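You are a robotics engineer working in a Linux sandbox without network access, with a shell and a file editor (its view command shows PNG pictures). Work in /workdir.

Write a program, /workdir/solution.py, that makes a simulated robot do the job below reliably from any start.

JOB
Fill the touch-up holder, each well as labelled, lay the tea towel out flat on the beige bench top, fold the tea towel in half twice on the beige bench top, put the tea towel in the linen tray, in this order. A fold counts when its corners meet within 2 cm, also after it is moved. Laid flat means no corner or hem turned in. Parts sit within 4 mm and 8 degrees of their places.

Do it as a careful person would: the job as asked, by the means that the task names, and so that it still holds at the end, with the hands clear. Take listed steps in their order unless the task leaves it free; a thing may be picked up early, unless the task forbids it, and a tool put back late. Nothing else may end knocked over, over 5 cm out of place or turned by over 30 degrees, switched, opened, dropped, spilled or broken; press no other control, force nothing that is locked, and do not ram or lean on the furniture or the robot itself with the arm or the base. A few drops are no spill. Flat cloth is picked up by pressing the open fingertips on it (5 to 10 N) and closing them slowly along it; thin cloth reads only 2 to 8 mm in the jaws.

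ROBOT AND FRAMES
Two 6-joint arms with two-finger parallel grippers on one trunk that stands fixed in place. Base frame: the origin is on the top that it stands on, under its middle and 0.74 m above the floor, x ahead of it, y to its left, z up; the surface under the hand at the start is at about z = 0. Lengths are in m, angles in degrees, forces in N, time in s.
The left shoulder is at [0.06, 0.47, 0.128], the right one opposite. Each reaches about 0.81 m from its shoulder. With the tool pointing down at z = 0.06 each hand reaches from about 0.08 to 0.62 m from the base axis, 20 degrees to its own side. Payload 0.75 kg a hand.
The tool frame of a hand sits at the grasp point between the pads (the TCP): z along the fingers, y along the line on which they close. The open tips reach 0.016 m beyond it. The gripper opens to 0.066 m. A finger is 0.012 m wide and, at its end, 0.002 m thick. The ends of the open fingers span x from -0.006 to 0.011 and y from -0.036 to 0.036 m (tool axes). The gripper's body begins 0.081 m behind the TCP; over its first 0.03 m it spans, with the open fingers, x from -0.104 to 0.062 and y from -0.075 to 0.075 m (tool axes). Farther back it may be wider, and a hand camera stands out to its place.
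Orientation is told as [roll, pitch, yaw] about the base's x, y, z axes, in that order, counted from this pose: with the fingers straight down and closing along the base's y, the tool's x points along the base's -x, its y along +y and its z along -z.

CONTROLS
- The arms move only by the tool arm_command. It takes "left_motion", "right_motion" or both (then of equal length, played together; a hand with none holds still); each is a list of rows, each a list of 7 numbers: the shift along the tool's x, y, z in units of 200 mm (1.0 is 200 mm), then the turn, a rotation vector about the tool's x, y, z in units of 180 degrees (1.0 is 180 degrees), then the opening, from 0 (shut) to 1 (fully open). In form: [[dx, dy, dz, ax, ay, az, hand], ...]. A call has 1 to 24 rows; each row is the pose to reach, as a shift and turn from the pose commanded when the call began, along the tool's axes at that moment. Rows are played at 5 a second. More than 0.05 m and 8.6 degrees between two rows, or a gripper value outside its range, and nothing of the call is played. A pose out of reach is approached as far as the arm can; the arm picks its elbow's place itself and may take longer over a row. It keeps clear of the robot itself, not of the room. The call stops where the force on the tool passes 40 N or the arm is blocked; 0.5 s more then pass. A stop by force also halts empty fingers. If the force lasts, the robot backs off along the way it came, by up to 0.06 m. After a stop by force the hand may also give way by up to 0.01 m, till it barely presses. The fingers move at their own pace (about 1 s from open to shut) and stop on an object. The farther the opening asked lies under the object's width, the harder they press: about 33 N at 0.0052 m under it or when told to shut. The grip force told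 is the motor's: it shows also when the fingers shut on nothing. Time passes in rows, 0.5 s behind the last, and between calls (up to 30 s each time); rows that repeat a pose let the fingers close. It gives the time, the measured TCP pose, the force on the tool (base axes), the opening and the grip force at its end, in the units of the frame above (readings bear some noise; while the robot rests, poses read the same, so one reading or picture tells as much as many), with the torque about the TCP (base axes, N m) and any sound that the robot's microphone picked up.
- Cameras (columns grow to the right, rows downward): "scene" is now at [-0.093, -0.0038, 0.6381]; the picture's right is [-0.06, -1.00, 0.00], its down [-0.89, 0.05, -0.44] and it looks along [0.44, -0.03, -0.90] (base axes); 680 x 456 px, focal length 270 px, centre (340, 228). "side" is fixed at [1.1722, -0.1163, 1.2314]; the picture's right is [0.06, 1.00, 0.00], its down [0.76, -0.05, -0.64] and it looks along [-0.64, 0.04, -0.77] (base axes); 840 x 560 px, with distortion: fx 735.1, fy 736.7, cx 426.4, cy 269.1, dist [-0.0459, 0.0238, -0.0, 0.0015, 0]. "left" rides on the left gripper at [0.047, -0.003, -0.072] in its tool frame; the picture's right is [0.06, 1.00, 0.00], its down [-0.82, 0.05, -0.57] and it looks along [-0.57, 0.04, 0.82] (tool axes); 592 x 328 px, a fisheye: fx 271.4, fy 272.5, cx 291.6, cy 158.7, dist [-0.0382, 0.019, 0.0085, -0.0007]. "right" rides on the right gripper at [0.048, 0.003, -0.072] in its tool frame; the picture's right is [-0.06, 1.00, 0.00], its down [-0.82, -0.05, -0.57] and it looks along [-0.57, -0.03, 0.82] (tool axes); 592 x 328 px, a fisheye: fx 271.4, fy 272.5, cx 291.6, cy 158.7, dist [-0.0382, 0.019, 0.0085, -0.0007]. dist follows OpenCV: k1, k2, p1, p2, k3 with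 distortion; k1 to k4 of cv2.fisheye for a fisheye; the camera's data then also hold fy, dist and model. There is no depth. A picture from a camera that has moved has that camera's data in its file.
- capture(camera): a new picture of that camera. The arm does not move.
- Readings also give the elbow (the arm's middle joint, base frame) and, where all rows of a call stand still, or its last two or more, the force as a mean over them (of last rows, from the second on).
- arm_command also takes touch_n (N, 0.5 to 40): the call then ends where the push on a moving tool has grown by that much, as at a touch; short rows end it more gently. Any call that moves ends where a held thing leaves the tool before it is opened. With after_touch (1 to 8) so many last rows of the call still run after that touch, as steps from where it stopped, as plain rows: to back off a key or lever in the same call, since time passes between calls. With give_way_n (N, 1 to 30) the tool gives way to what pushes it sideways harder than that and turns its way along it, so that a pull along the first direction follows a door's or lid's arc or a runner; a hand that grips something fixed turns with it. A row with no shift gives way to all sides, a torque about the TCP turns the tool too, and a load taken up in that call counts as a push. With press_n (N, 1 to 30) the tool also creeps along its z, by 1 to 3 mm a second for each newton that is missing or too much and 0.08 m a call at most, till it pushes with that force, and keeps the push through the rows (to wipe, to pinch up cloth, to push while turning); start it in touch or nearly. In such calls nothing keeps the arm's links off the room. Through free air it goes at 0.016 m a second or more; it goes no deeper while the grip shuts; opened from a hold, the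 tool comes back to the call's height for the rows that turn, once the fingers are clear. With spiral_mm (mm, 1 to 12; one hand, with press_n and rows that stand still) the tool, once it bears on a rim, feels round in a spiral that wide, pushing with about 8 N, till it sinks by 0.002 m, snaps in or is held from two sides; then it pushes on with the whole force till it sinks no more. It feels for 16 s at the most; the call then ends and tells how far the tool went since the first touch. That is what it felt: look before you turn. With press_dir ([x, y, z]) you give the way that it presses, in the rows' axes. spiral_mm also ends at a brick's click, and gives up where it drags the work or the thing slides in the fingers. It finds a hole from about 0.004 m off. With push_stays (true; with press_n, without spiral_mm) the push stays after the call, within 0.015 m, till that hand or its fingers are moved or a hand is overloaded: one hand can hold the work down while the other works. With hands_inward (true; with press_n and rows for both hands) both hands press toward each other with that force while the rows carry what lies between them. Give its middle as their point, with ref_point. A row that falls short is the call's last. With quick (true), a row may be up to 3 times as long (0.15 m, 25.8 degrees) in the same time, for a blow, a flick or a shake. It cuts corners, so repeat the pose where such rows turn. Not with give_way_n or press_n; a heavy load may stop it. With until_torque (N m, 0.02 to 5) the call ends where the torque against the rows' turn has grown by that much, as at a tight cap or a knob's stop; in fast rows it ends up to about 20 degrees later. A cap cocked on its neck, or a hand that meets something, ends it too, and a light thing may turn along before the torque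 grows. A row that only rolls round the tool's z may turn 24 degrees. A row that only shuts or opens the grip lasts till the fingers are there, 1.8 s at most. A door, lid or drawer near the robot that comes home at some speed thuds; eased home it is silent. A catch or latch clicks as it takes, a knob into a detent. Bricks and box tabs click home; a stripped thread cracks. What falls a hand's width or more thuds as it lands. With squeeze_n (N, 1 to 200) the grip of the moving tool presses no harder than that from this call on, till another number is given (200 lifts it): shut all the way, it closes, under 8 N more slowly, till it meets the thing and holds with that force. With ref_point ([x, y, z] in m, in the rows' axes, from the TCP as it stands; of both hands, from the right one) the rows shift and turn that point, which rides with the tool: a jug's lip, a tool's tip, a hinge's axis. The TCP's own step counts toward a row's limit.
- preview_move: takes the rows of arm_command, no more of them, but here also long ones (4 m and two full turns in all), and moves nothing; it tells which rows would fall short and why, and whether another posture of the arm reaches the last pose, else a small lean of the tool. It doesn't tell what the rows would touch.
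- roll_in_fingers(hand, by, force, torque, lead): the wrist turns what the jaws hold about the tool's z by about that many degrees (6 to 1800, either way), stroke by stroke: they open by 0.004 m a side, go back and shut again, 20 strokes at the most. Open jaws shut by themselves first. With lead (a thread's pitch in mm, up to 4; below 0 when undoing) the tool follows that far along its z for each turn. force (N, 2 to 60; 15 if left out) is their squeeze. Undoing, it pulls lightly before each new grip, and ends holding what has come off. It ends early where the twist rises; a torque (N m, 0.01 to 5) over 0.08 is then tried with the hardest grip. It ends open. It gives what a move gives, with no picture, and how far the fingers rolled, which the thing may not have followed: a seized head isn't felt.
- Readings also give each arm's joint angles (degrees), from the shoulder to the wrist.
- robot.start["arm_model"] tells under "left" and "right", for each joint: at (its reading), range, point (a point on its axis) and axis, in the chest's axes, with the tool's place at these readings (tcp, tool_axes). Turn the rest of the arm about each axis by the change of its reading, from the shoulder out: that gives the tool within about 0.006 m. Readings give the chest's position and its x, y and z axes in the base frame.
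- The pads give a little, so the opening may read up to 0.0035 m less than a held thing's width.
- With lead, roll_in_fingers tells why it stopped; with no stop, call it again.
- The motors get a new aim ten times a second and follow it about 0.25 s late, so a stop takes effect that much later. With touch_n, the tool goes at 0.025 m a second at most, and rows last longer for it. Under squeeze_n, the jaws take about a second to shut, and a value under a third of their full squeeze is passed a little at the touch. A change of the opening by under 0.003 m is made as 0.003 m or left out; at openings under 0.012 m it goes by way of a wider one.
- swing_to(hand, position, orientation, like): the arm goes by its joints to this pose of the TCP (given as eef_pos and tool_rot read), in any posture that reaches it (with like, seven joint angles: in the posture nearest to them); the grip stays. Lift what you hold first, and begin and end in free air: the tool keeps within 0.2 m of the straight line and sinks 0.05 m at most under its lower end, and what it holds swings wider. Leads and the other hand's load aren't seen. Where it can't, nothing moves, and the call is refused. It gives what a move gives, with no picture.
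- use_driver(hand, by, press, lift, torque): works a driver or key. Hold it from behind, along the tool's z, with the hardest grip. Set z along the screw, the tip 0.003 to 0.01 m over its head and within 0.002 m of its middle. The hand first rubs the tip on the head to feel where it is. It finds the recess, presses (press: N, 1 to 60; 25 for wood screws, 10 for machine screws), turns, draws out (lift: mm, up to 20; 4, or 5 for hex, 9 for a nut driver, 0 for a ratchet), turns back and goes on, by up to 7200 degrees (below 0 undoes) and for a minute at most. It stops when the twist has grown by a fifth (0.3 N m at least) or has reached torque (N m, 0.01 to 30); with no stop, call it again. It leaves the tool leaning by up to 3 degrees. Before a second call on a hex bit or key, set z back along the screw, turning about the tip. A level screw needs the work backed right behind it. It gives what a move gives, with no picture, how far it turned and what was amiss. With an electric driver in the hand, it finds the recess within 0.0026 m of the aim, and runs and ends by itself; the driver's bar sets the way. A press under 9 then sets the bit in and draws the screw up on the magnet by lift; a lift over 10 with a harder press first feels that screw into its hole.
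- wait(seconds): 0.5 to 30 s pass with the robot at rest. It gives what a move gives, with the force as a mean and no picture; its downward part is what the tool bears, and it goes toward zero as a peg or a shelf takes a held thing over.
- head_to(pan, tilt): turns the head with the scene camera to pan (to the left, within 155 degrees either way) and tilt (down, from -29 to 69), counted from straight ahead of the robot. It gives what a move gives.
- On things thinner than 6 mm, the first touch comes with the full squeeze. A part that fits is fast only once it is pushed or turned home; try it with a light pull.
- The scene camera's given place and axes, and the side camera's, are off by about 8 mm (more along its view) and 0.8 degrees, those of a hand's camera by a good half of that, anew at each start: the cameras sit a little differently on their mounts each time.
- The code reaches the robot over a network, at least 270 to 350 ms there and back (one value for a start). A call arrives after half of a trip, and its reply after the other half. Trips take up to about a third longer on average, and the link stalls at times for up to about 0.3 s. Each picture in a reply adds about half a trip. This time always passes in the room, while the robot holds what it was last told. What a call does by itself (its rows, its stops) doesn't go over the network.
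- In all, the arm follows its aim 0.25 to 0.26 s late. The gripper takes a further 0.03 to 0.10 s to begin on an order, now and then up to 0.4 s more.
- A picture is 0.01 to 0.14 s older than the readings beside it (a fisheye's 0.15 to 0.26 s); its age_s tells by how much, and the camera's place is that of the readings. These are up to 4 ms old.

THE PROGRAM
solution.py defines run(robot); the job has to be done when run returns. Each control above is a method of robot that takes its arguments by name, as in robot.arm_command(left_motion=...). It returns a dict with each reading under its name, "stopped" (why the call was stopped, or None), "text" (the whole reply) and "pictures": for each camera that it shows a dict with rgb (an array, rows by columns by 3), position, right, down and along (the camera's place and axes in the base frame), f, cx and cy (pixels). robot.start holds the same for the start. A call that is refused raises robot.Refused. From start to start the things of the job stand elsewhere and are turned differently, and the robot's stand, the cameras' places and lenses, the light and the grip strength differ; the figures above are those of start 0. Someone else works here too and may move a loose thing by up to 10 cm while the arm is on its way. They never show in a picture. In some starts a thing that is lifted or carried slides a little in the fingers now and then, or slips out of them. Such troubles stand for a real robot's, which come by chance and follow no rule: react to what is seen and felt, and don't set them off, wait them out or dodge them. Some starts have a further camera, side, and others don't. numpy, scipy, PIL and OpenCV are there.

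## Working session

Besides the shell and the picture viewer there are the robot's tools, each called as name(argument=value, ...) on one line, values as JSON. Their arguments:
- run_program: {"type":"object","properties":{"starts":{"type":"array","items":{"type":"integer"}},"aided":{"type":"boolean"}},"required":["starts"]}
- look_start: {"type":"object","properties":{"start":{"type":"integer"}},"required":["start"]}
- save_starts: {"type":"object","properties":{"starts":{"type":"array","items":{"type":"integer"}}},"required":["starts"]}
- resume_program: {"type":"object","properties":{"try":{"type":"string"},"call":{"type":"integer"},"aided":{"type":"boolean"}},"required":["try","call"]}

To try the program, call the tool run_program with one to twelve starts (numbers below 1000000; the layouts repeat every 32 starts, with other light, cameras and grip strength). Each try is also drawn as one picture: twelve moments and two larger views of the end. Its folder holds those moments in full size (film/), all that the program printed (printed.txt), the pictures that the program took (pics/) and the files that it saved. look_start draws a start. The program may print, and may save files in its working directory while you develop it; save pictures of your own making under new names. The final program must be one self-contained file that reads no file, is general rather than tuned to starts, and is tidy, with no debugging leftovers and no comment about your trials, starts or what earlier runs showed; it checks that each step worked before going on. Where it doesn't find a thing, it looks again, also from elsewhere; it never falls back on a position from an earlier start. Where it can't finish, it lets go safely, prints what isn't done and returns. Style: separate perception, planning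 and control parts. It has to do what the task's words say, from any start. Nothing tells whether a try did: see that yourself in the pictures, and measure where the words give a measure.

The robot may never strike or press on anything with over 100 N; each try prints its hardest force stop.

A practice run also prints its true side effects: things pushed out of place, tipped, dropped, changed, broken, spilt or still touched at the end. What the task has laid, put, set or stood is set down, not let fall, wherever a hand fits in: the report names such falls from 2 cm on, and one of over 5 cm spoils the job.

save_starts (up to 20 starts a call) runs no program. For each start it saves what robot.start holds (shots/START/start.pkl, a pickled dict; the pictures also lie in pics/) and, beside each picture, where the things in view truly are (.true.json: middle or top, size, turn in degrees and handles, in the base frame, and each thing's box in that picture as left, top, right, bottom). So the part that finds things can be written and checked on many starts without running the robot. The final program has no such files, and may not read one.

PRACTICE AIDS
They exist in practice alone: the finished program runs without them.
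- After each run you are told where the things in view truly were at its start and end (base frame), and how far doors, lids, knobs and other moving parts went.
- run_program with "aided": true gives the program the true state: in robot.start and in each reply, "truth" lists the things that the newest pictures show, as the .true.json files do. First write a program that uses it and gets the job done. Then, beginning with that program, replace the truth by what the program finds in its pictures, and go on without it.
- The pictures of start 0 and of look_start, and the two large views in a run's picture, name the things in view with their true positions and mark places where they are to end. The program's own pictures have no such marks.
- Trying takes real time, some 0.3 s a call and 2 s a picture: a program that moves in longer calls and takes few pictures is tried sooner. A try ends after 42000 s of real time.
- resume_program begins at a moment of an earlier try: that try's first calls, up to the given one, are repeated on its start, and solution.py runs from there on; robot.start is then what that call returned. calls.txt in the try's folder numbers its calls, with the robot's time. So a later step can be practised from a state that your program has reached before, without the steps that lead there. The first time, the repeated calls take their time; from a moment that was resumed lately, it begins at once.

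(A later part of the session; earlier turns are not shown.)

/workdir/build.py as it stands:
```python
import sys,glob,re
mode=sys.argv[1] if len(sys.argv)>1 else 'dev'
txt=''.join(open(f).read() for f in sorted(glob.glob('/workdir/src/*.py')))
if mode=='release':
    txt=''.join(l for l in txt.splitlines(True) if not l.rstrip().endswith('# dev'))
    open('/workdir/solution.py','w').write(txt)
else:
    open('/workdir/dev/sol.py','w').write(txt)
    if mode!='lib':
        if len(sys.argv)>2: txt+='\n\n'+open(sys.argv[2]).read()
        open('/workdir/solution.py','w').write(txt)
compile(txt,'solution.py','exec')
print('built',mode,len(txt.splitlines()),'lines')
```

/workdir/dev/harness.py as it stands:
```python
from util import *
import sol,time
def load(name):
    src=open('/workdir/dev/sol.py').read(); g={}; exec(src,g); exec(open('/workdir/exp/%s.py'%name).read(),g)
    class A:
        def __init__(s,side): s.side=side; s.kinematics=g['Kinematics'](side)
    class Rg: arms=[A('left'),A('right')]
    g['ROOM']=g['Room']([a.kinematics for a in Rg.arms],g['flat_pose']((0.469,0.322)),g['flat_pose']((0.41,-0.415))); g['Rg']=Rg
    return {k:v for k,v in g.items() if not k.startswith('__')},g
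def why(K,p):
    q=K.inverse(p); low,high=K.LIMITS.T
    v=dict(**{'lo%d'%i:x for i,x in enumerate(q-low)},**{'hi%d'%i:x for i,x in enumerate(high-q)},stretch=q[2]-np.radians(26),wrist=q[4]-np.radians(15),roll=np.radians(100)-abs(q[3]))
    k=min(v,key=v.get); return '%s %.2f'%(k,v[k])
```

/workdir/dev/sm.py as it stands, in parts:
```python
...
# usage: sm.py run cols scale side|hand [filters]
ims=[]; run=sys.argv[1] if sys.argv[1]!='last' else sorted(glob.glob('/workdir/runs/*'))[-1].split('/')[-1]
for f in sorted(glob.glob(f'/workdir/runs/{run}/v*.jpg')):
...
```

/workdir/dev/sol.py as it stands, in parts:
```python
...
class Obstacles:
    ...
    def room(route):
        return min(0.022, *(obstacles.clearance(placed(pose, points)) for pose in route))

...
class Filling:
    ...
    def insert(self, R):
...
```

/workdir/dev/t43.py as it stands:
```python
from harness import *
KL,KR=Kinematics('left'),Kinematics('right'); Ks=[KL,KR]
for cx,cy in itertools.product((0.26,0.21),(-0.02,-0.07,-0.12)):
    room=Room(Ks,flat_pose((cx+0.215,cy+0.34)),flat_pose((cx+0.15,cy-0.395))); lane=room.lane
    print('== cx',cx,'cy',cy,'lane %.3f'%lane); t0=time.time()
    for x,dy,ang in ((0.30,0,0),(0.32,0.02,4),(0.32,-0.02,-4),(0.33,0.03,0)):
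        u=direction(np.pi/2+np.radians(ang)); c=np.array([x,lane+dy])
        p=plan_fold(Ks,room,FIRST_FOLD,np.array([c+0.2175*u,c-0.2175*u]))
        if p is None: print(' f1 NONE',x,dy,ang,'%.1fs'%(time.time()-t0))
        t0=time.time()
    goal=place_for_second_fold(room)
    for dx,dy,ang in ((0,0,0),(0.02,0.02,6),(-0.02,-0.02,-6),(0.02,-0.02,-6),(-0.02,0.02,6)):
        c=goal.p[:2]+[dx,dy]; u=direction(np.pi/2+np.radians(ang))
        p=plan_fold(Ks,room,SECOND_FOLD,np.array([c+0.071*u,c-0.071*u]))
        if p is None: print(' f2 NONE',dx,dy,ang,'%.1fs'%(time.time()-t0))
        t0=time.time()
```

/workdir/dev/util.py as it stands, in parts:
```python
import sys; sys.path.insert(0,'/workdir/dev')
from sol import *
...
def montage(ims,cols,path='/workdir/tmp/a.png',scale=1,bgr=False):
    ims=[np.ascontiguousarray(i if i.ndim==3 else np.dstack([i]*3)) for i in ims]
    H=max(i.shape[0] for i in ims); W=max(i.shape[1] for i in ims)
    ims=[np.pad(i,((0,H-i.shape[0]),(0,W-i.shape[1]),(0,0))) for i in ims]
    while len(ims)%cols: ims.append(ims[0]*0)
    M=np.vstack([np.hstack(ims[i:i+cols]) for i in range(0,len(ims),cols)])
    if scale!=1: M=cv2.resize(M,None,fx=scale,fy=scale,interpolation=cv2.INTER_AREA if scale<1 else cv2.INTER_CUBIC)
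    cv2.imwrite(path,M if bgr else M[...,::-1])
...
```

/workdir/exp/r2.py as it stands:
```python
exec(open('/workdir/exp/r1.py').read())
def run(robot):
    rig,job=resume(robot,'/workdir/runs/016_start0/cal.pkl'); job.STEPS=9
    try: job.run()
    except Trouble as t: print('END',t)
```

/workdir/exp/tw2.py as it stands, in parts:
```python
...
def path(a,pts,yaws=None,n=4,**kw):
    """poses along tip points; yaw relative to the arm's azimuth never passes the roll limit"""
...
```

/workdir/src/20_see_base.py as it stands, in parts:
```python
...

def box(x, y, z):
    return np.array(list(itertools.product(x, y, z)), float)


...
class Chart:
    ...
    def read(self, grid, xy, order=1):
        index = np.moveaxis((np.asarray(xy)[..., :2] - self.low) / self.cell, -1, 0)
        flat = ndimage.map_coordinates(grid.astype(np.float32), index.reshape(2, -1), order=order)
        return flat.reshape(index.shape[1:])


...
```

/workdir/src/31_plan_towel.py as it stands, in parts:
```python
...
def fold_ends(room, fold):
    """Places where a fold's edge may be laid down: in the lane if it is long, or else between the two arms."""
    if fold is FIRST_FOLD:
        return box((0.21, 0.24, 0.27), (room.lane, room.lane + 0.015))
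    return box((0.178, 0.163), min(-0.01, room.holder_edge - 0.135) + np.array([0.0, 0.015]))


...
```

```bash
cd /workdir && python3 - <<'E'
p='/workdir/src/20_see_base.py'; s=open(p).read()
s=s.replace('''def box(x, y, z):
    return np.array(list(itertools.product(x, y, z)), float)''','''def box(*axes):
    return np.array(list(itertools.product(*axes)), float)''')
open(p,'w').write(s)
E
python3 build.py lib; python3 dev/t43.py | sed 's/array//g; s/np.float64//g'
```

```text
built lib 2879 lines
== cx 0.26 cy -0.02 lane -0.038
[0 0]    fold plan (14, 45) [ 0.21   -0.0383] [([  0., -90.]), ([ 0., 90.])] room [(0.024), (0.024)] margin [(0.61), (0.52)]
[0 0]    fold plan (14, 45) [ 0.21   -0.0383] [([  0., -86.]), ([ 0., 94.])] room [(0.024), (0.024)] margin [(0.61), (0.52)]
[0 0]    fold plan (14, 45) [ 0.21   -0.0383] [([  0., -94.]), ([ 0., 86.])] room [(0.024), (0.021)] margin [(0.61), (0.52)]
[0 0]    fold plan (14, 45) [ 0.21   -0.0383] [([  0., -90.]), ([ 0., 90.])] room [(0.017), (0.024)] margin [(0.61), (0.52)]
[0 0]    fold plan (30, 30) [ 0.178 -0.01 ] [([ 30., -90.]), ([30., 90.])] room [(0.024), (0.03)] margin [(0.09), (0.06)]
[0 0]    fold plan (30, 30) [ 0.178 -0.01 ] [([ 30., -84.]), ([30., 96.])] room [(0.024), (0.03)] margin [(0.09), (0.06)]
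[0 0]    fold plan (30, 30) [ 0.178 -0.01 ] [([ 30., -96.]), ([30., 84.])] room [(0.024), (0.03)] margin [(0.09), (0.06)]
[0 0]    fold plan (30, 30) [ 0.178 -0.01 ] [([ 30., -96.]), ([30., 84.])] room [(0.024), (0.03)] margin [(0.09), (0.06)]
[0 0]    fold plan (30, 30) [ 0.178 -0.01 ] [([ 30., -84.]), ([30., 96.])] room [(0.024), (0.03)] margin [(0.09), (0.06)]
== cx 0.26 cy -0.07 lane -0.088
[0 0]    fold plan (14, 45) [ 0.21   -0.0883] [([  0., -90.]), ([ 0., 90.])] room [(0.024), (0.014)] margin [(0.62), (0.39)]
[0 0]    fold plan (14, 45) [ 0.21   -0.0883] [([  0., -86.]), ([ 0., 94.])] room [(0.024), (0.014)] margin [(0.62), (0.39)]
[0 0]    fold plan (14, 45) [ 0.21   -0.0883] [([  0., -94.]), ([ 0., 86.])] room [(0.024), (0.014)] margin [(0.62), (0.39)]
[0 0]    fold plan (14, 45) [ 0.21   -0.0883] [([  0., -90.]), ([ 0., 90.])] room [(0.017), (0.014)] margin [(0.62), (0.39)]
[0 0]    fold plan (30, 30) [ 0.178 -0.01 ] [([ 30., -90.]), ([30., 90.])] room [(0.024), (0.03)] margin [(0.09), (0.06)]
[0 0]    fold plan (30, 30) [ 0.178 -0.01 ] [([ 30., -84.]), ([30., 96.])] room [(0.024), (0.03)] margin [(0.09), (0.06)]
[0 0]    fold plan (30, 30) [ 0.178 -0.01 ] [([ 30., -96.]), ([30., 84.])] room [(0.024), (0.03)] margin [(0.09), (0.06)]
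[0 0]    fold plan (30, 30) [ 0.178 -0.01 ] [([ 30., -96.]), ([30., 84.])] room [(0.024), (0.03)] margin [(0.09), (0.06)]
[0 0]    fold plan (30, 30) [ 0.178 -0.01 ] [([ 30., -84.]), ([30., 96.])] room [(0.024), (0.03)] margin [(0.09), (0.06)]
== cx 0.26 cy -0.12 lane -0.138
[0 0]    fold plan (14, 45) [ 0.21   -0.1232] [([  5., -90.]), ([15., 90.])] room [(0.015), (0.009)] margin [(0.53), (0.46)]
[0 0]    fold plan (14, 45) [ 0.21   -0.1232] [([  5., -86.]), ([15., 94.])] room [(0.015), (0.009)] margin [(0.53), (0.46)]
[0 0]    fold plan (14, 45) [ 0.21   -0.1232] [([  5., -94.]), ([15., 86.])] room [(0.015), (0.009)] margin [(0.53), (0.46)]
[0 0]    fold plan (14, 45) [ 0.21   -0.1232] [([  5., -90.]), ([15., 90.])] room [(0.008), (0.009)] margin [(0.53), (0.46)]
[0 0]    fold plan (30, 30) [ 0.178 -0.01 ] [([ 30., -90.]), ([30., 90.])] room [(0.024), (0.03)] margin [(0.09), (0.06)]
[0 0]    fold plan (30, 30) [ 0.178 -0.01 ] [([ 30., -84.]), ([30., 96.])] room [(0.024), (0.03)] margin [(0.09), (0.06)]
[0 0]    fold plan (30, 30) [ 0.178 -0.01 ] [([ 30., -96.]), ([30., 84.])] room [(0.024), (0.03)] margin [(0.09), (0.06)]
[0 0]    fold plan (30, 30) [ 0.178 -0.01 ] [([ 30., -96.]), ([30., 84.])] room [(0.024), (0.03)] margin [(0.09), (0.06)]
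[0 0]    fold plan (30, 30) [ 0.178 -0.01 ] [([ 30., -84.]), ([30., 96.])] room [(0.024), (0.03)] margin [(0.09), (0.06)]
== cx 0.21 cy -0.02 lane -0.038
[0 0]    fold plan (14, 45) [ 0.21   -0.0383] [([  0., -90.]), ([ 0., 90.])] room [(0.024), (0.024)] margin [(0.61), (0.52)]
[0 0]    fold plan (14, 45) [ 0.21   -0.0383] [([  0., -86.]), ([ 0., 94.])] room [(0.015), (0.024)] margin [(0.61), (0.52)]
[0 0]    fold plan (14, 45) [ 0.21   -0.0383] [([  0., -94.]), ([ 0., 86.])] room [(0.024), (0.021)] margin [(0.61), (0.52)]
[0 0]    fold plan (14, 45) [ 0.21   -0.0233] [([ 20., -90.]), ([ 0., 90.])] room [(0.011), (0.024)] margin [(0.51), (0.54)]
[0 0]    fold plan (30, 30) [ 0.178 -0.01 ] [([ 30., -90.]), ([30., 90.])] room [(0.024), (0.03)] margin [(0.09), (0.06)]
[0 0]    fold plan (30, 30) [ 0.178 -0.01 ] [([ 30., -84.]), ([30., 96.])] room [(0.024), (0.03)] margin [(0.09), (0.06)]
[0 0]    fold plan (30, 30) [ 0.178 -0.01 ] [([ 30., -96.]), ([30., 84.])] room [(0.024), (0.03)] margin [(0.09), (0.06)]
[0 0]    fold plan (30, 30) [ 0.178 -0.01 ] [([ 30., -96.]), ([30., 84.])] room [(0.024), (0.03)] margin [(0.09), (0.06)]
[0 0]    fold plan (30, 30) [ 0.178 -0.01 ] [([ 30., -84.]), ([30., 96.])] room [(0.024), (0.03)] margin [(0.09), (0.06)]
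== cx 0.21 cy -0.07 lane -0.088
[0 0]    fold plan (14, 45) [ 0.21   -0.0883] [([  0., -90.]), ([ 0., 90.])] room [(0.024), (0.014)] margin [(0.62), (0.39)]
[0 0]    fold plan (14, 45) [ 0.21   -0.0883] [([  0., -86.]), ([ 0., 94.])] room [(0.015), (0.014)] margin [(0.62), (0.39)]
[0 0]    fold plan (14, 45) [ 0.21   -0.0883] [([  0., -94.]), ([ 0., 86.])] room [(0.024), (0.014)] margin [(0.62), (0.39)]
[0 0]    fold plan (24, 45) [ 0.24   -0.0883] [([ 20., -90.]), ([ 0., 90.])] room [(0.011), (0.024)] margin [(0.21), (0.4)]
[0 0]    fold plan (30, 30) [ 0.178 -0.01 ] [([ 30., -90.]), ([30., 90.])] room [(0.024), (0.03)] margin [(0.09), (0.06)]
[0 0]    fold plan (30, 30) [ 0.178 -0.01 ] [([ 30., -84.]), ([30., 96.])] room [(0.023), (0.03)] margin [(0.09), (0.06)]
[0 0]    fold plan (30, 30) [ 0.178 -0.01 ] [([ 30., -96.]), ([30., 84.])] room [(0.024), (0.03)] margin [(0.09), (0.06)]
[0 0]    fold plan (30, 30) [ 0.178 -0.01 ] [([ 30., -96.]), ([30., 84.])] room [(0.024), (0.03)] margin [(0.09), (0.06)]
[0 0]    fold plan (30, 30) [ 0.178 -0.01 ] [([ 30., -84.]), ([30., 96.])] room [(0.024), (0.03)] margin [(0.09), (0.06)]
== cx 0.21 cy -0.12 lane -0.138
[0 0]    fold plan (14, 45) [ 0.21   -0.1232] [([  5., -90.]), ([15., 90.])] room [(0.015), (0.009)] margin [(0.53), (0.46)]
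[0 0]    fold plan (14, 45) [ 0.21   -0.1232] [([  5., -86.]), ([15., 94.])] room [(0.01), (0.009)] margin [(0.53), (0.46)]
[0 0]    fold plan (14, 45) [ 0.21   -0.1232] [([  5., -94.]), ([15., 86.])] room [(0.015), (0.009)] margin [(0.53), (0.46)]
 f1 NONE 0.33 0.03 0 1.8s
[0 0]    fold plan (30, 30) [ 0.178 -0.01 ] [([ 30., -90.]), ([30., 90.])] room [(0.024), (0.03)] margin [(0.09), (0.06)]
[0 0]    fold plan (30, 30) [ 0.178 -0.01 ] [([ 30., -84.]), ([30., 96.])] room [(0.023), (0.03)] margin [(0.09), (0.06)]
[0 0]    fold plan (30, 30) [ 0.178 -0.01 ] [([ 30., -96.]), ([30., 84.])] room [(0.024), (0.03)] margin [(0.09), (0.06)]
[0 0]    fold plan (30, 30) [ 0.178 -0.01 ] [([ 30., -96.]), ([30., 84.])] room [(0.024), (0.03)] margin [(0.09), (0.06)]
[0 0]    fold plan (30, 30) [ 0.178 -0.01 ] [([ 30., -84.]), ([30., 96.])] room [(0.024), (0.03)] margin [(0.09), (0.06)]
```

```bash
cd /workdir && python3 - <<'E'
p='/workdir/src/31_plan_towel.py'; s=open(p).read()
s=s.replace('''        return box((0.21, 0.24, 0.27), (room.lane, room.lane + 0.015))''','''        nearest = 0.21 + 0.5 * max(-0.07 - room.lane, 0.0)
        return box((nearest, nearest + 0.025), (room.lane, room.lane + 0.015))''')
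open(p,'w').write(s)
E
python3 build.py dev exp/r2.py; python3 dev/t43.py | sed 's/array//g; s/np.float64//g' | grep -v "0.178"; cat dev/lg.sh
```

```text
built dev 2887 lines
== cx 0.26 cy -0.02 lane -0.038
[0 0]    fold plan (14, 45) [ 0.21   -0.0383] [([  0., -90.]), ([ 0., 90.])] room [(0.024), (0.024)] margin [(0.61), (0.52)]
[0 0]    fold plan (14, 45) [ 0.21   -0.0383] [([  0., -86.]), ([ 0., 94.])] room [(0.024), (0.024)] margin [(0.61), (0.52)]
[0 0]    fold plan (14, 45) [ 0.21   -0.0383] [([  0., -94.]), ([ 0., 86.])] room [(0.024), (0.021)] margin [(0.61), (0.52)]
[0 0]    fold plan (14, 45) [ 0.21   -0.0383] [([  0., -90.]), ([ 0., 90.])] room [(0.017), (0.024)] margin [(0.61), (0.52)]
== cx 0.26 cy -0.07 lane -0.088
[0 0]    fold plan (14, 45) [ 0.2191 -0.0883] [([  0., -90.]), ([ 0., 90.])] room [(0.024), (0.018)] margin [(0.57), (0.39)]
[0 0]    fold plan (14, 45) [ 0.2191 -0.0883] [([  0., -86.]), ([ 0., 94.])] room [(0.024), (0.018)] margin [(0.57), (0.39)]
[0 0]    fold plan (14, 45) [ 0.2191 -0.0883] [([  0., -94.]), ([ 0., 86.])] room [(0.024), (0.018)] margin [(0.57), (0.39)]
[0 0]    fold plan (14, 45) [ 0.2191 -0.0883] [([  0., -90.]), ([ 0., 90.])] room [(0.017), (0.018)] margin [(0.57), (0.39)]
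== cx 0.26 cy -0.12 lane -0.138
[0 0]    fold plan (14, 45) [ 0.2441 -0.1382] [([  5., -90.]), ([10., 90.])] room [(0.016), (0.01)] margin [(0.2), (0.36)]
[0 0]    fold plan (14, 45) [ 0.2441 -0.1382] [([  5., -86.]), ([10., 94.])] room [(0.016), (0.01)] margin [(0.2), (0.36)]
[0 0]    fold plan (14, 45) [ 0.2441 -0.1382] [([  5., -94.]), ([10., 86.])] room [(0.016), (0.01)] margin [(0.2), (0.36)]
[0 0]    fold plan (14, 45) [ 0.2441 -0.1382] [([  5., -90.]), ([10., 90.])] room [(0.008), (0.01)] margin [(0.2), (0.36)]
== cx 0.21 cy -0.02 lane -0.038
[0 0]    fold plan (14, 45) [ 0.21   -0.0383] [([  0., -90.]), ([ 0., 90.])] room [(0.024), (0.024)] margin [(0.61), (0.52)]
[0 0]    fold plan (14, 45) [ 0.21   -0.0383] [([  0., -86.]), ([ 0., 94.])] room [(0.015), (0.024)] margin [(0.61), (0.52)]
[0 0]    fold plan (14, 45) [ 0.21   -0.0383] [([  0., -94.]), ([ 0., 86.])] room [(0.024), (0.021)] margin [(0.61), (0.52)]
[0 0]    fold plan (14, 45) [ 0.21   -0.0233] [([ 20., -90.]), ([ 0., 90.])] room [(0.011), (0.024)] margin [(0.51), (0.54)]
== cx 0.21 cy -0.07 lane -0.088
[0 0]    fold plan (14, 45) [ 0.2191 -0.0883] [([  0., -90.]), ([ 0., 90.])] room [(0.024), (0.018)] margin [(0.57), (0.39)]
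[0 0]    fold plan (14, 45) [ 0.2191 -0.0883] [([  0., -86.]), ([ 0., 94.])] room [(0.015), (0.018)] margin [(0.57), (0.39)]
[0 0]    fold plan (14, 45) [ 0.2191 -0.0883] [([  0., -94.]), ([ 0., 86.])] room [(0.024), (0.018)] margin [(0.57), (0.39)]
[0 0]    fold plan (24, 45) [ 0.2441 -0.0883] [([ 20., -90.]), ([ 0., 90.])] room [(0.011), (0.024)] margin [(0.17), (0.4)]
== cx 0.21 cy -0.12 lane -0.138
[0 0]    fold plan (14, 45) [ 0.2441 -0.1382] [([  5., -90.]), ([10., 90.])] room [(0.016), (0.01)] margin [(0.2), (0.36)]
[0 0]    fold plan (14, 45) [ 0.2441 -0.1382] [([  5., -86.]), ([10., 94.])] room [(0.01), (0.01)] margin [(0.2), (0.36)]
[0 0]    fold plan (14, 45) [ 0.2441 -0.1382] [([  5., -94.]), ([10., 86.])] room [(0.016), (0.01)] margin [(0.2), (0.36)]
 f1 NONE 0.33 0.03 0 1.2s
#!/bin/bash
cd /workdir; d=$(ls -d runs/* | tail -1); echo $d; grep -v "stopped in row\|pinch plan" $d/log.txt | cut -c1-${1:-250}; tail -5 $d/printed.txt | cut -c1-300
```

resume_program(try="runs/016_start0", call=239, aided=true)

```text
start 0: the program ran to its end; ended at 1452 s after 484 calls; force stops 0; side effects: none; picture: runs/049_start0/film.png
truly, at the start (base frame, m): cleaner bottle middle [0.035, 0.133, 0.053], turned -175.0 degrees; swab tube middle [0.122, 0.154, 0.043], turned -133.0 degrees; cavity paint pot middle [0.221, 0.215, 0.03], turned 92.0 degrees; primer pot middle [0.304, 0.379, 0.03], turned -76.0 degrees; thinner bottle middle [0.389, 0.181, 0.04], turned 47.0 degrees; polish jar middle [0.181, 0.385, 0.028], turned 116.0 degrees; grease pot middle [0.268, 0.461, 0.028], turned -78.0 degrees; brush tube middle [0.024, 0.278, 0.043], turned 170.0 degrees; sanding paste pot middle [0.326, 0.313, 0.028], turned -26.0 degrees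; tea towel middle [0.434, -0.061, 0.021], its own corners [[0.446, -0.108, 0.002], [0.314, -0.132, 0.01], [0.495, 0.01, 0.03], [0.559, -0.116, 0.001]], 22% lying open; beige bench top top [0.26, -0.02, 0.0], turned 90.0 degrees; tray top [0.41, -0.415, 0.004], turned 90.0 degrees; touch-up holder middle [0.475, 0.32, 0.016], turned 90.0 degrees; linen tray middle [0.41, -0.415, 0.015], turned 90.0 degrees
truly, at the end (base frame, m): cleaner bottle middle [0.403, 0.261, 0.059], turned -161.0 degrees; swab tube middle [0.402, 0.322, 0.049], turned -78.0 degrees; cavity paint pot middle [0.402, 0.383, 0.036], turned 136.0 degrees; primer pot middle [0.464, 0.262, 0.036], turned -83.0 degrees; thinner bottle middle [0.463, 0.321, 0.046], turned 38.0 degrees; polish jar middle [0.465, 0.382, 0.034], turned 139.0 degrees; grease pot middle [0.525, 0.261, 0.034], turned -100.0 degrees; brush tube middle [0.526, 0.321, 0.049], turned -106.0 degrees; sanding paste pot middle [0.526, 0.382, 0.034], turned -5.0 degrees; tea towel middle [0.284, -0.037, 0.002], its own corners [[0.417, -0.257, 0.003], [0.151, -0.22, 0.001], [0.149, 0.178, 0.004], [0.396, 0.129, 0.001]], 97% lying open; beige bench top top [0.26, -0.02, 0.0], turned 90.0 degrees; tray top [0.41, -0.415, 0.004], turned 90.0 degrees; linen tray middle [0.41, -0.415, 0.015], turned 90.0 degrees; touch-up holder middle [0.469, 0.322, 0.016], turned 90.0 degrees; steel parts dish middle [0.12, 0.81, 0.191], turned 90.0 degrees
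END the towel is not laid flat and folded
```

```bash
cd /workdir && dev/lg.sh 260 | grep -v "holder search\|holder fit\|  tray \[\|  lay \|   level" | cut -c1-260; ls runs/049_start0/*.jpg | wc -l
```

```text
runs/049_start0
[4 430] STEP folds 0 TRUE [[446, -108, 2], [314, -132, 10], [495, 10, 30], [559, -116, 1]] 01 134 32 144 03 113 12 231 02 131 13 246 open 0.22 top 0.068
[4 430]   head size [247. 199.] shortfall 90 area 0.030 [ 0.44   -0.0902] lane -0.038
[4 430]   hems []
[6 436]   tip right [ 0.3145 -0.133 ] angle 86 corner 1 off [ 1. -1.] z 10 head corner 1 off [-2. -1.] z 10
[12 452]   TAKE right Pinch(inset=0.024, gap=0.038, press=6) gap 0.0019 lean 0
[14 458]   hang 0.500 true 0.460 [0.2569 0.0141 0.5196]
[18 469]   tip left [0.335  0.0437] angle 101 corner 3 off [0. 2.] z 1 head corner 3 off [-8. -2.] z 1
[24 482]   TAKE left Pinch(inset=0.024, gap=0.038, press=6) gap 0.0 lean 0
[26 484]   tip left [0.3412 0.0419] angle 93 corner 3 off [0. 2.] z 1 head corner 3 off [-6.  4.] z 1
[32 496]   TAKE left Pinch(inset=0.032, gap=0.05, press=7) gap 0.0019 lean 0
[48 519]    pull [0.364 0.373 0.381 0.39  0.402 0.412 0.422 0.433 0.443 0.453 0.463 0.472 0.482 0.492 0.501] [13.5 14.8 16.6 17.1 15.6 15.1 15.3 14.6 14.6 14.4 14.3 14.9 15.3 15.6 16.3] 0.0018 0.0019
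[53 532] diagonal TRUE [[333, -99, 1], [223, -134, 2], [349, 81, 1], [196, 245, 20]] 01 115 32 225 03 371 12 249 02 181 13 380 open 0.44 top 0.05
[53 532] [('corner 1 off [-107.   73.] z 2', np.float64(0.295)), ('corner 1 off [-82.  29.] z 2', np.float64(0.332)), ('corner 1 off [-9. -3.] z 2', np.float64(0.359)), ('corner 0 off [-8. -2.] z 1', np.float64(0.347)), ('corner 2 off [-7. -2.] z 1', np.float6
[55 536]   tip right [ 0.3292 -0.1002] angle 97 corner 0 off [-4. -1.] z 1 head corner 0 off [-8. -2.] z 1
[66 562]   TAKE right Pinch(inset=0.035, gap=0.05, press=6) gap 0.0025 lean 0
[77 578]    pull [0.309 0.316 0.327 0.337 0.347 0.358 0.366 0.374 0.38 ] [14.4 17.2 16.7 16.8 16.7 15.8 17.5 19.6 23.9] 0.0018 0.0024
[84 598] STEP folds 0 TRUE [[424, -252, 1], [207, -258, 1], [173, 158, 3], [464, 141, 1]] 01 217 32 292 03 395 12 417 02 481 13 475 open 0.95 top 0.027
[84 598]   head size [438. 304.] shortfall 33 area 0.126 [ 0.312 -0.063] lane -0.038
[88 607] inspect TRUE [[424, -252, 1], [207, -258, 1], [173, 158, 3], [464, 141, 1]] 01 217 32 292 03 395 12 417 02 481 13 475 open 0.95 top 0.027
[88 607]   size [435. 300.] short [ 5. 31. 29. 14.] shortfall 31 turn -1.4
[91 615]   hems [(np.float64(0.022), 'corner 2 off [-5. -4.] z 3', 'corner 1 off [-12. -20.] z 1'), (np.float64(0.063), 'corner 2 off [-5. -4.] z 3', 'corner 1 off [-39.  15.] z 1'), (np.float64(0.071), 'corner 3 off [-3. -4.] z 1', 'corner 0 off [  2. -25.] z
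[93 621]   tip left [0.1738 0.1572] angle 95 corner 2 off [ 1. -1.] z 3 head corner 2 off [-5. -4.] z 3
[105 642]   TAKE left Pinch(inset=0.035, gap=0.05, press=6) gap 0.0022 lean 0
[107 645]   tip right [ 0.178  -0.2517] angle 121 corner 1 off [-15. -14.] z 1 head corner 1 off [  2. -40.] z 1
[119 675]   TAKE right Pinch(inset=0.035, gap=0.05, press=6) gap 0.0024 lean 0
[124 684]    pull [0.344 0.351 0.354] [16.1 18.1 24.9] 0.0022 0.0024
[131 704] STEP folds 0 TRUE [[431, -255, 1], [179, -213, 1], [140, 166, 3], [429, 172, 1]] 01 255 32 289 03 427 12 381 02 512 13 459 open 0.98 top 0.019
[131 704]   head size [442. 300.] shortfall 48 area 0.128 [ 0.28  -0.045] lane -0.038
[132 704]   hems [(np.float64(0.024), 'corner 3 off [-4. -3.] z 1', 'corner 0 off [-7. -1.] z 1'), (np.float64(0.073), 'corner 2 off [-4. -2.] z 3', 'corner 1 off [ 33. -53.] z 1'), (np.float64(0.114), 'corner 2 off [-4. -2.] z 3', 'corner 1 off [-38.  -3.] z 
[134 710]   tip left [0.4257 0.1727] angle 97 corner 3 off [-3.  1.] z 1 head corner 3 off [-4. -3.] z 1
[147 734]   TAKE left Pinch(inset=0.035, gap=0.05, press=6) gap 0.0019 lean 0
[149 737]   tip right [ 0.4358 -0.2425] angle 109 corner 0 off [-3. -1.] z 1 head corner 0 off [-15. -14.] z 1
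[156 756]   TAKE right Pinch(inset=0.035, gap=0.05, press=6) gap 0.0 lean 0
[158 758]   tip right [ 0.449  -0.2387] angle 107 corner 0 off [-3. -1.] z 2 head corner 0 off [-16.  -5.] z 2
[168 781]   TAKE right Pinch(inset=0.039, gap=0.058, press=7.5) gap 0.0025 lean 0
[174 792]    pull [0.343 0.35  0.356 0.36 ] [17.4 20.4 24.6 30.8] 0.0021 0.0025
[181 809] STEP folds 0 TRUE [[441, -268, 1], [241, -224, 8], [171, 138, 3], [462, 150, 1]] 01 205 32 291 03 419 12 369 02 488 13 434 open 0.95 top 0.022
[181 809]   head size [440. 306.] shortfall 57 area 0.126 [ 0.3196 -0.0699] lane -0.038
[182 809]   hems [(np.float64(0.039), 'corner 2 off [-5. -2.] z 3', 'corner 1 off [ 16. -67.] z 8'), (np.float64(0.055), 'corner 3 off [-5. -3.] z 1', 'corner 0 off [  8. -13.] z 1'), (np.float64(0.097), 'corner 2 off [-5. -2.] z 3', 'corner 1 off [-59.  -8.] 
[184 816]   tip left [0.171  0.1385] angle 106 corner 2 off [-0.  1.] z 3 head corner 2 off [-5. -2.] z 3
[195 838]   TAKE left Pinch(inset=0.035, gap=0.05, press=6) gap 0.0019 lean 0
[197 842]   tip right [ 0.2443 -0.2687] angle 150 corner 1 off [ 14. -59.] z 8 head corner 1 off [ 27. -81.] z 8
[205 863]   TAKE right Pinch(inset=0.035, gap=0.05, press=6) gap 0.0022 lean 0
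[210 872]    pull [0.342 0.348 0.353] [16.1 19.7 25.1] 0.0019 0.0022
[217 891] STEP folds 0 TRUE [[380, -285, 1], [153, -172, 9], [136, 146, 1], [427, 137, 1]] 01 254 32 291 03 425 12 319 02 495 13 413 open 0.85 top 0.033
[217 891]   head size [438. 299.] shortfall 74 area 0.109 [ 0.2607 -0.0635] lane -0.038
[218 891]   hems [(np.float64(0.031), 'corner 3 off [-7. -3.] z 1', 'corner 0 off [-6. -1.] z 1')]
[220 897]   tip left [0.4232 0.1382] angle 102 corner 3 off [-4.  1.] z 1 head corner 3 off [-7. -3.] z 1
[227 912]   TAKE left Pinch(inset=0.035, gap=0.05, press=6) gap 0.0021 lean 0
[229 915]   tip right [ 0.3885 -0.271 ] angle 107 corner 0 off [-4.  0.] z 1 head corner 0 off [-18. -15.] z 1
[236 933]   TAKE right Pinch(inset=0.035, gap=0.05, press=6) gap 0.0025 lean 0
[241 943]    pull [0.349 0.356 0.36 ] [17.6 21.2 26.8] 0.0021 0.0022
[248 960] STEP folds 0 TRUE [[464, -257, 8], [178, -254, 1], [182, 174, 3], [467, 160, 1]] 01 286 32 285 03 417 12 428 02 515 13 505 open 0.99 top 0.013
[248 960]   head size [440. 306.] shortfall 26 area 0.130 [ 0.3171 -0.0465] lane -0.038
[252 970] inspect TRUE [[464, -257, 8], [178, -254, 1], [182, 174, 3], [467, 160, 1]] 01 286 32 285 03 417 12 428 02 515 13 505 open 0.99 top 0.013
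[252 970]   size [440. 302.] short [ 7. 13. 10. 19.] shortfall 19 turn -2.0
[295 1058] inspect TRUE [[460, -244, 7], [174, -249, 1], [170, 187, 2], [463, 173, 1]] 01 286 32 293 03 417 12 436 02 520 13 511 open 1.0 top 0.009
[295 1058]   size [441. 301.] short [ 4. 12. 12. 14.] shortfall 14 turn -0.9
[324 1116] inspect TRUE [[459, -246, 4], [172, -248, 1], [171, 187, 3], [457, 175, 1]] 01 287 32 286 03 421 12 435 02 520 13 510 open 0.99 top 0.012
[324 1116]   size [440. 301.] short [ 4. 13. 11. 16.] shortfall 16 turn -1.5
[327 1124]   hems [(np.float64(0.017), 'corner 2 off [-5. -3.] z 3', 'corner 1 off [-6.  0.] z 1'), (np.float64(0.052), 'corner 3 off [-4. -4.] z 1', 'corner 0 off [-6. -3.] z 4')]
[329 1128]   tip left [0.1702 0.1875] angle 102 corner 2 off [-1.  1.] z 3 head corner 2 off [-5. -3.] z 3
[335 1142]   TAKE left Pinch(inset=0.024, gap=0.038, press=6) gap 0.0021 lean 0
[338 1148]   hang 0.475 true 0.444 [ 0.2537 -0.0825  0.5237]
[342 1159]   tip right [ 0.321  -0.1379] angle 103 corner 0 off [ 32. -11.] z 1 head corner 0 off [ 27. -15.] z 1
[348 1172]   TAKE right Pinch(inset=0.024, gap=0.038, press=6) gap 0.0022 lean 0
[364 1195]    pull [0.366 0.372 0.382 0.391 0.4   0.411 0.421 0.431 0.441 0.452 0.461 0.47  0.478 0.486] [11.8 15.9 16.8 17.2 18.  17.1 17.6 16.9 16.8 16.2 17.4 18.5 19.7 22.4] 0.0021 0.0022
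[369 1208] diagonal TRUE [[151, -177, 1], [304, -77, 10], [204, 245, 47], [344, 116, 1]] 01 183 32 196 03 351 12 339 02 428 13 197 open 0.49 top 0.048
[369 1208] [('corner 0 off [-5. -2.] z 1', np.float64(0.399)), ('corner 2 off [-41. -38.] z 47', np.float64(0.037)), ('corner 1 off [-3. -4.] z 10', np.float64(0.315)), ('corner 3 off [ 29. -29.] z 1', np.float64(0.218))]
[369 1208] TROUBLE the towel's third corner does not show
[373 1216] STEP folds 0 TRUE [[151, -177, 1], [304, -77, 10], [162, 255, 9], [344, 116, 1]] 01 183 32 229 03 351 12 361 02 432 13 197 open 0.5 top 0.035
[373 1216]   head size [446. 228.] shortfall 123 area 0.064 [0.2536 0.0367] lane -0.038
[373 1216]   hems [(np.float64(0.014), 'corner 2 off [1. 0.] z 9', 'corner 0 off [-10.   0.] z 1'), (np.float64(0.046), 'corner 2 off [73.  6.] z 9', 'corner 0 off [-10.   0.] z 1'), (np.float64(0.076), 'corner 3 off [22. 38.] z 1', 'corner 0 off [-10.   0.] z
[375 1222]   tip left [0.1608 0.2532] angle 65 corner 2 off [-1. -2.] z 9 head corner 2 off [1. 0.] z 9
[384 1241]   TAKE left Pinch(inset=0.035, gap=0.05, press=6) gap 0.0043 lean 0
[386 1246]   tip right [ 0.1504 -0.1796] angle 104 corner 0 off [-1. -3.] z 1 head corner 0 off [-10.   0.] z 1
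[399 1269]   TAKE right Pinch(inset=0.035, gap=0.05, press=6) gap 0.0025 lean 0
[407 1283]    pull [0.368 0.377 0.387 0.396 0.404 0.412] [14.6 15.4 15.7 15.8 17.9 20.1] 0.0043 0.0025
[414 1304] STEP folds 0 TRUE [[170, -272, 12], [294, -120, 10], [164, 219, 24], [351, 68, 1]] 01 196 32 241 03 385 12 363 02 491 13 197 open 0.61 top 0.028
[414 1304]   head size [502. 248.] shortfall 155 area 0.078 [ 0.2493 -0.0296] lane -0.038
[414 1304]   hems [(np.float64(0.032), 'corner 3 off [15. 39.] z 1', 'corner 0 off [-7.  0.] z 12'), (np.float64(0.056), 'corner 2 off [15. 11.] z 24', 'corner 0 off [-46.  69.] z 12'), (np.float64(0.072), 'corner 3 off [ 31. -24.] z 1', 'corner 0 off [-7.  0.
[416 1309]   tip left [0.3686 0.1029] angle 148 corner 3 off [18. 35.] z 1 head corner 3 off [15. 39.] z 1
[425 1325]   TAKE left Pinch(inset=0.035, gap=0.05, press=6) gap 0.0021 lean 0
[427 1328]   tip right [ 0.192  -0.2705] angle 79 corner 0 off [ 1. -2.] z 9 head corner 0 off [-28.  -3.] z 9
[438 1350]   TAKE right Pinch(inset=0.035, gap=0.05, press=6) gap 0.0022 lean 0
[444 1360]    pull [0.345 0.352 0.359 0.365] [16.4 20.1 23.1 27.2] 0.0021 0.0018
[451 1377] STEP folds 0 TRUE [[436, -263, 1], [177, -201, 1], [209, 198, 11], [449, 118, 1]] 01 266 32 253 03 381 12 400 02 514 13 419 open 0.95 top 0.012
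[451 1377]   head size [441. 302.] shortfall 42 area 0.125 [ 0.3199 -0.0369] lane -0.038
[452 1377]   hems [(np.float64(0.06), 'corner 2 off [ 0. -1.] z 11', 'corner 1 off [-24.   0.] z 1'), (np.float64(0.084), 'corner 3 off [ 2. 37.] z 1', 'corner 0 off [-6.  1.] z 1'), (np.float64(0.126), 'corner 3 off [ 40. -11.] z 1', 'corner 0 off [-6.  1.] z
[454 1384]   tip left [0.2078 0.1962] angle 96 corner 2 off [-1. -2.] z 11 head corner 2 off [ 0. -1.] z 11
[463 1403]   TAKE left Pinch(inset=0.035, gap=0.05, press=6) gap 0.0019 lean 0
[465 1407]   tip right [ 0.154  -0.1898] angle 136 corner 1 off [-20.   0.] z 1 head corner 1 off [-21. -11.] z 1
[473 1422]   TAKE right Pinch(inset=0.035, gap=0.05, press=6) gap 0.0034 lean 0
[478 1431]    pull [0.341 0.347 0.351] [14.3 18.  24. ] 0.0019 0.0022
END the towel is not laid flat and folded
38
```

```bash
cd /workdir && cat > dev/mm.py <<'E'
import sys,glob,cv2,numpy as np
sys.path.insert(0,'/workdir/dev')
from util import montage
# usage: mm.py run cols cellwidth [filters]   (filter 'a-b' = call range)
run=sys.argv[1]; runs=sorted(glob.glob('/workdir/runs/*'))
d=runs[-1] if run=='last' else [r for r in runs if r.split('/')[-1].startswith(run)][0]
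W=int(sys.argv[3]); ims=[]; fl=[a for a in sys.argv[4:] if not a[0].isdigit()]; rg=[tuple(map(int,a.split('-'))) for a in sys.argv[4:] if a[0].isdigit()]
for f in sorted(glob.glob(d+'/v*.jpg')):
    n=f.split('/')[-1]
    if fl and not any(k in n for k in fl): continue
    if rg and not any(a<=int(n[1:5])<=b for a,b in rg): continue
    im=cv2.imread(f)
    if 'survey' in n or 'trail' in n and 'side' not in n or 'diagonal' in n: im=im[:, 100:500]
    if 'side' in n: im=np.clip(im*1.3,0,255).astype(np.uint8)
    s=W/im.shape[1]; s=min(s,0.85*W/im.shape[0]); im=cv2.resize(im,None,fx=s,fy=s,interpolation=cv2.INTER_AREA if s<1 else cv2.INTER_CUBIC)
    cv2.putText(im,n[1:-4],(3,14),0,0.45,(0,255,255),1); ims.append(im)
print(len(ims)); montage(ims,int(sys.argv[2]),bgr=True)
E
python3 dev/mm.py last 4 350 survey diagonal; ls runs/049_start0/*.jpg | xargs -n1 basename | tr '\n' ' '
```

```text
11
v0004_survey.jpg v0006_tip_right.jpg v0016_trail.jpg v0018_tip_left.jpg v0026_tip_left.jpg v0053_diagonal.jpg v0055_tip_right.jpg v0084_survey.jpg v0088_flat.jpg v0093_tip_left.jpg v0107_tip_right.jpg v0131_survey.jpg v0134_tip_left.jpg v0149_tip_right.jpg v0158_tip_right.jpg v0181_survey.jpg v0184_tip_left.jpg v0197_tip_right.jpg v0217_survey.jpg v0220_tip_left.jpg v0229_tip_right.jpg v0248_survey.jpg v0252_flat.jpg v0295_flat.jpg v0324_flat.jpg v0329_tip_left.jpg v0340_trail.jpg v0342_tip_right.jpg v0369_diagonal.jpg v0373_survey.jpg v0375_tip_left.jpg v0386_tip_right.jpg v0414_survey.jpg v0416_tip_left.jpg v0427_tip_right.jpg v0451_survey.jpg v0454_tip_left.jpg v0465_tip_right.jpg 
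```

View /workdir/tmp/a.png

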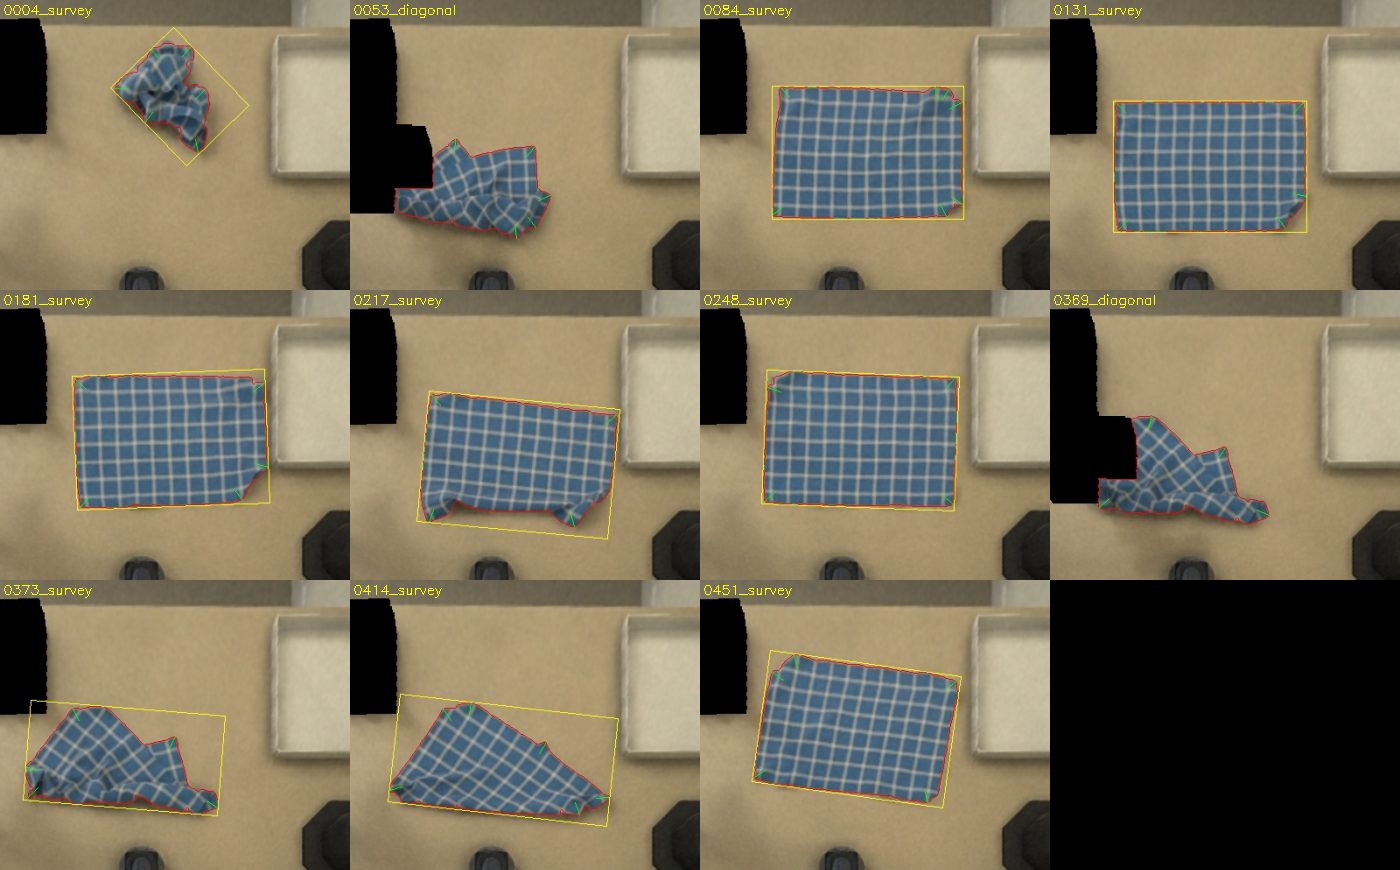

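```bash
cd /workdir && python3 dev/mm.py last 6 230 tip && cp tmp/a.png tmp/b.png && python3 dev/mm.py last 2 680 flat
```

```text
21
4
```

View /workdir/tmp/a.png

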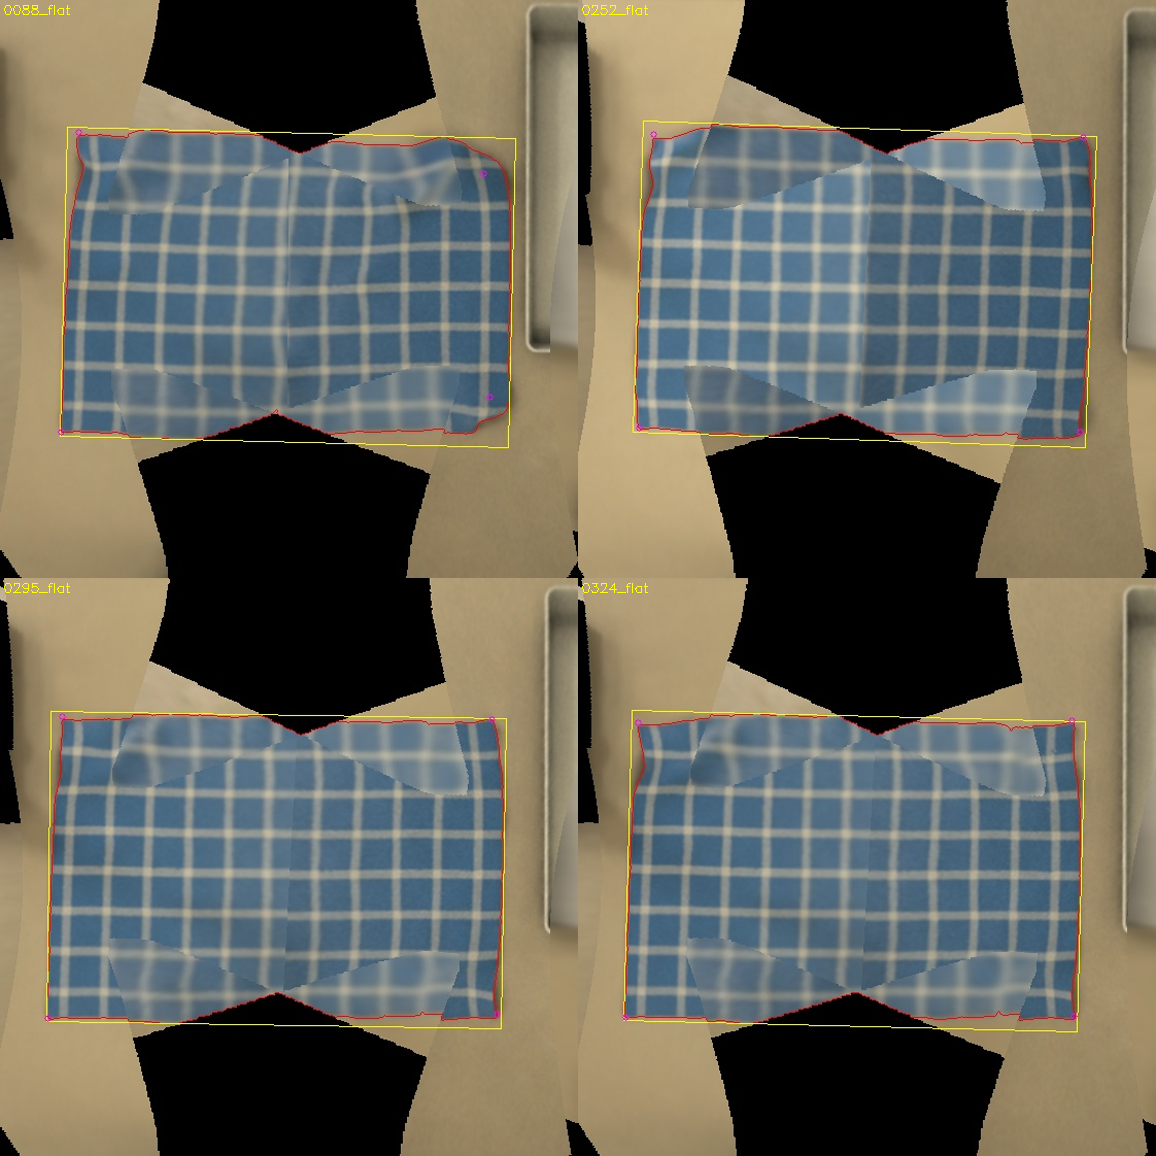

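View /workdir/tmp/b.png

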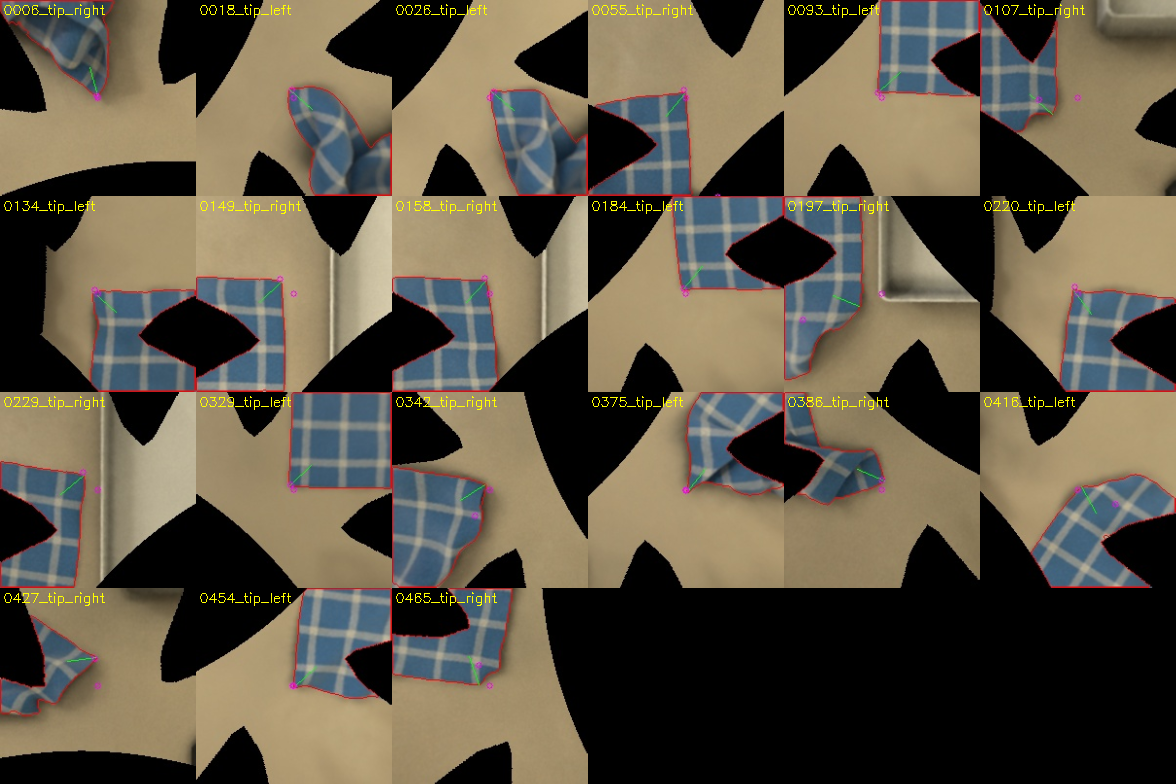

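```bash
cd /workdir; head -5 runs/049_start0/calls.txt | cut -c1-200; grep -n "capture" runs/049_start0/calls.txt | sed -n 1,200p | grep scene | cut -c1-100 | head -40; wc -l runs/049_start0/calls.txt; ls runs/049_start0 | grep -v jpg
```

```text
1 0.9 s swing_to
2 2.0 s swing_to
3 5.1 s arm_command
4 6.5 s head_to
5 6.8 s capture
723 runs/049_start0/calls.txt
cal.pkl
calls.txt
film
film.png
log.txt
pics
printed.txt
solution.py
```

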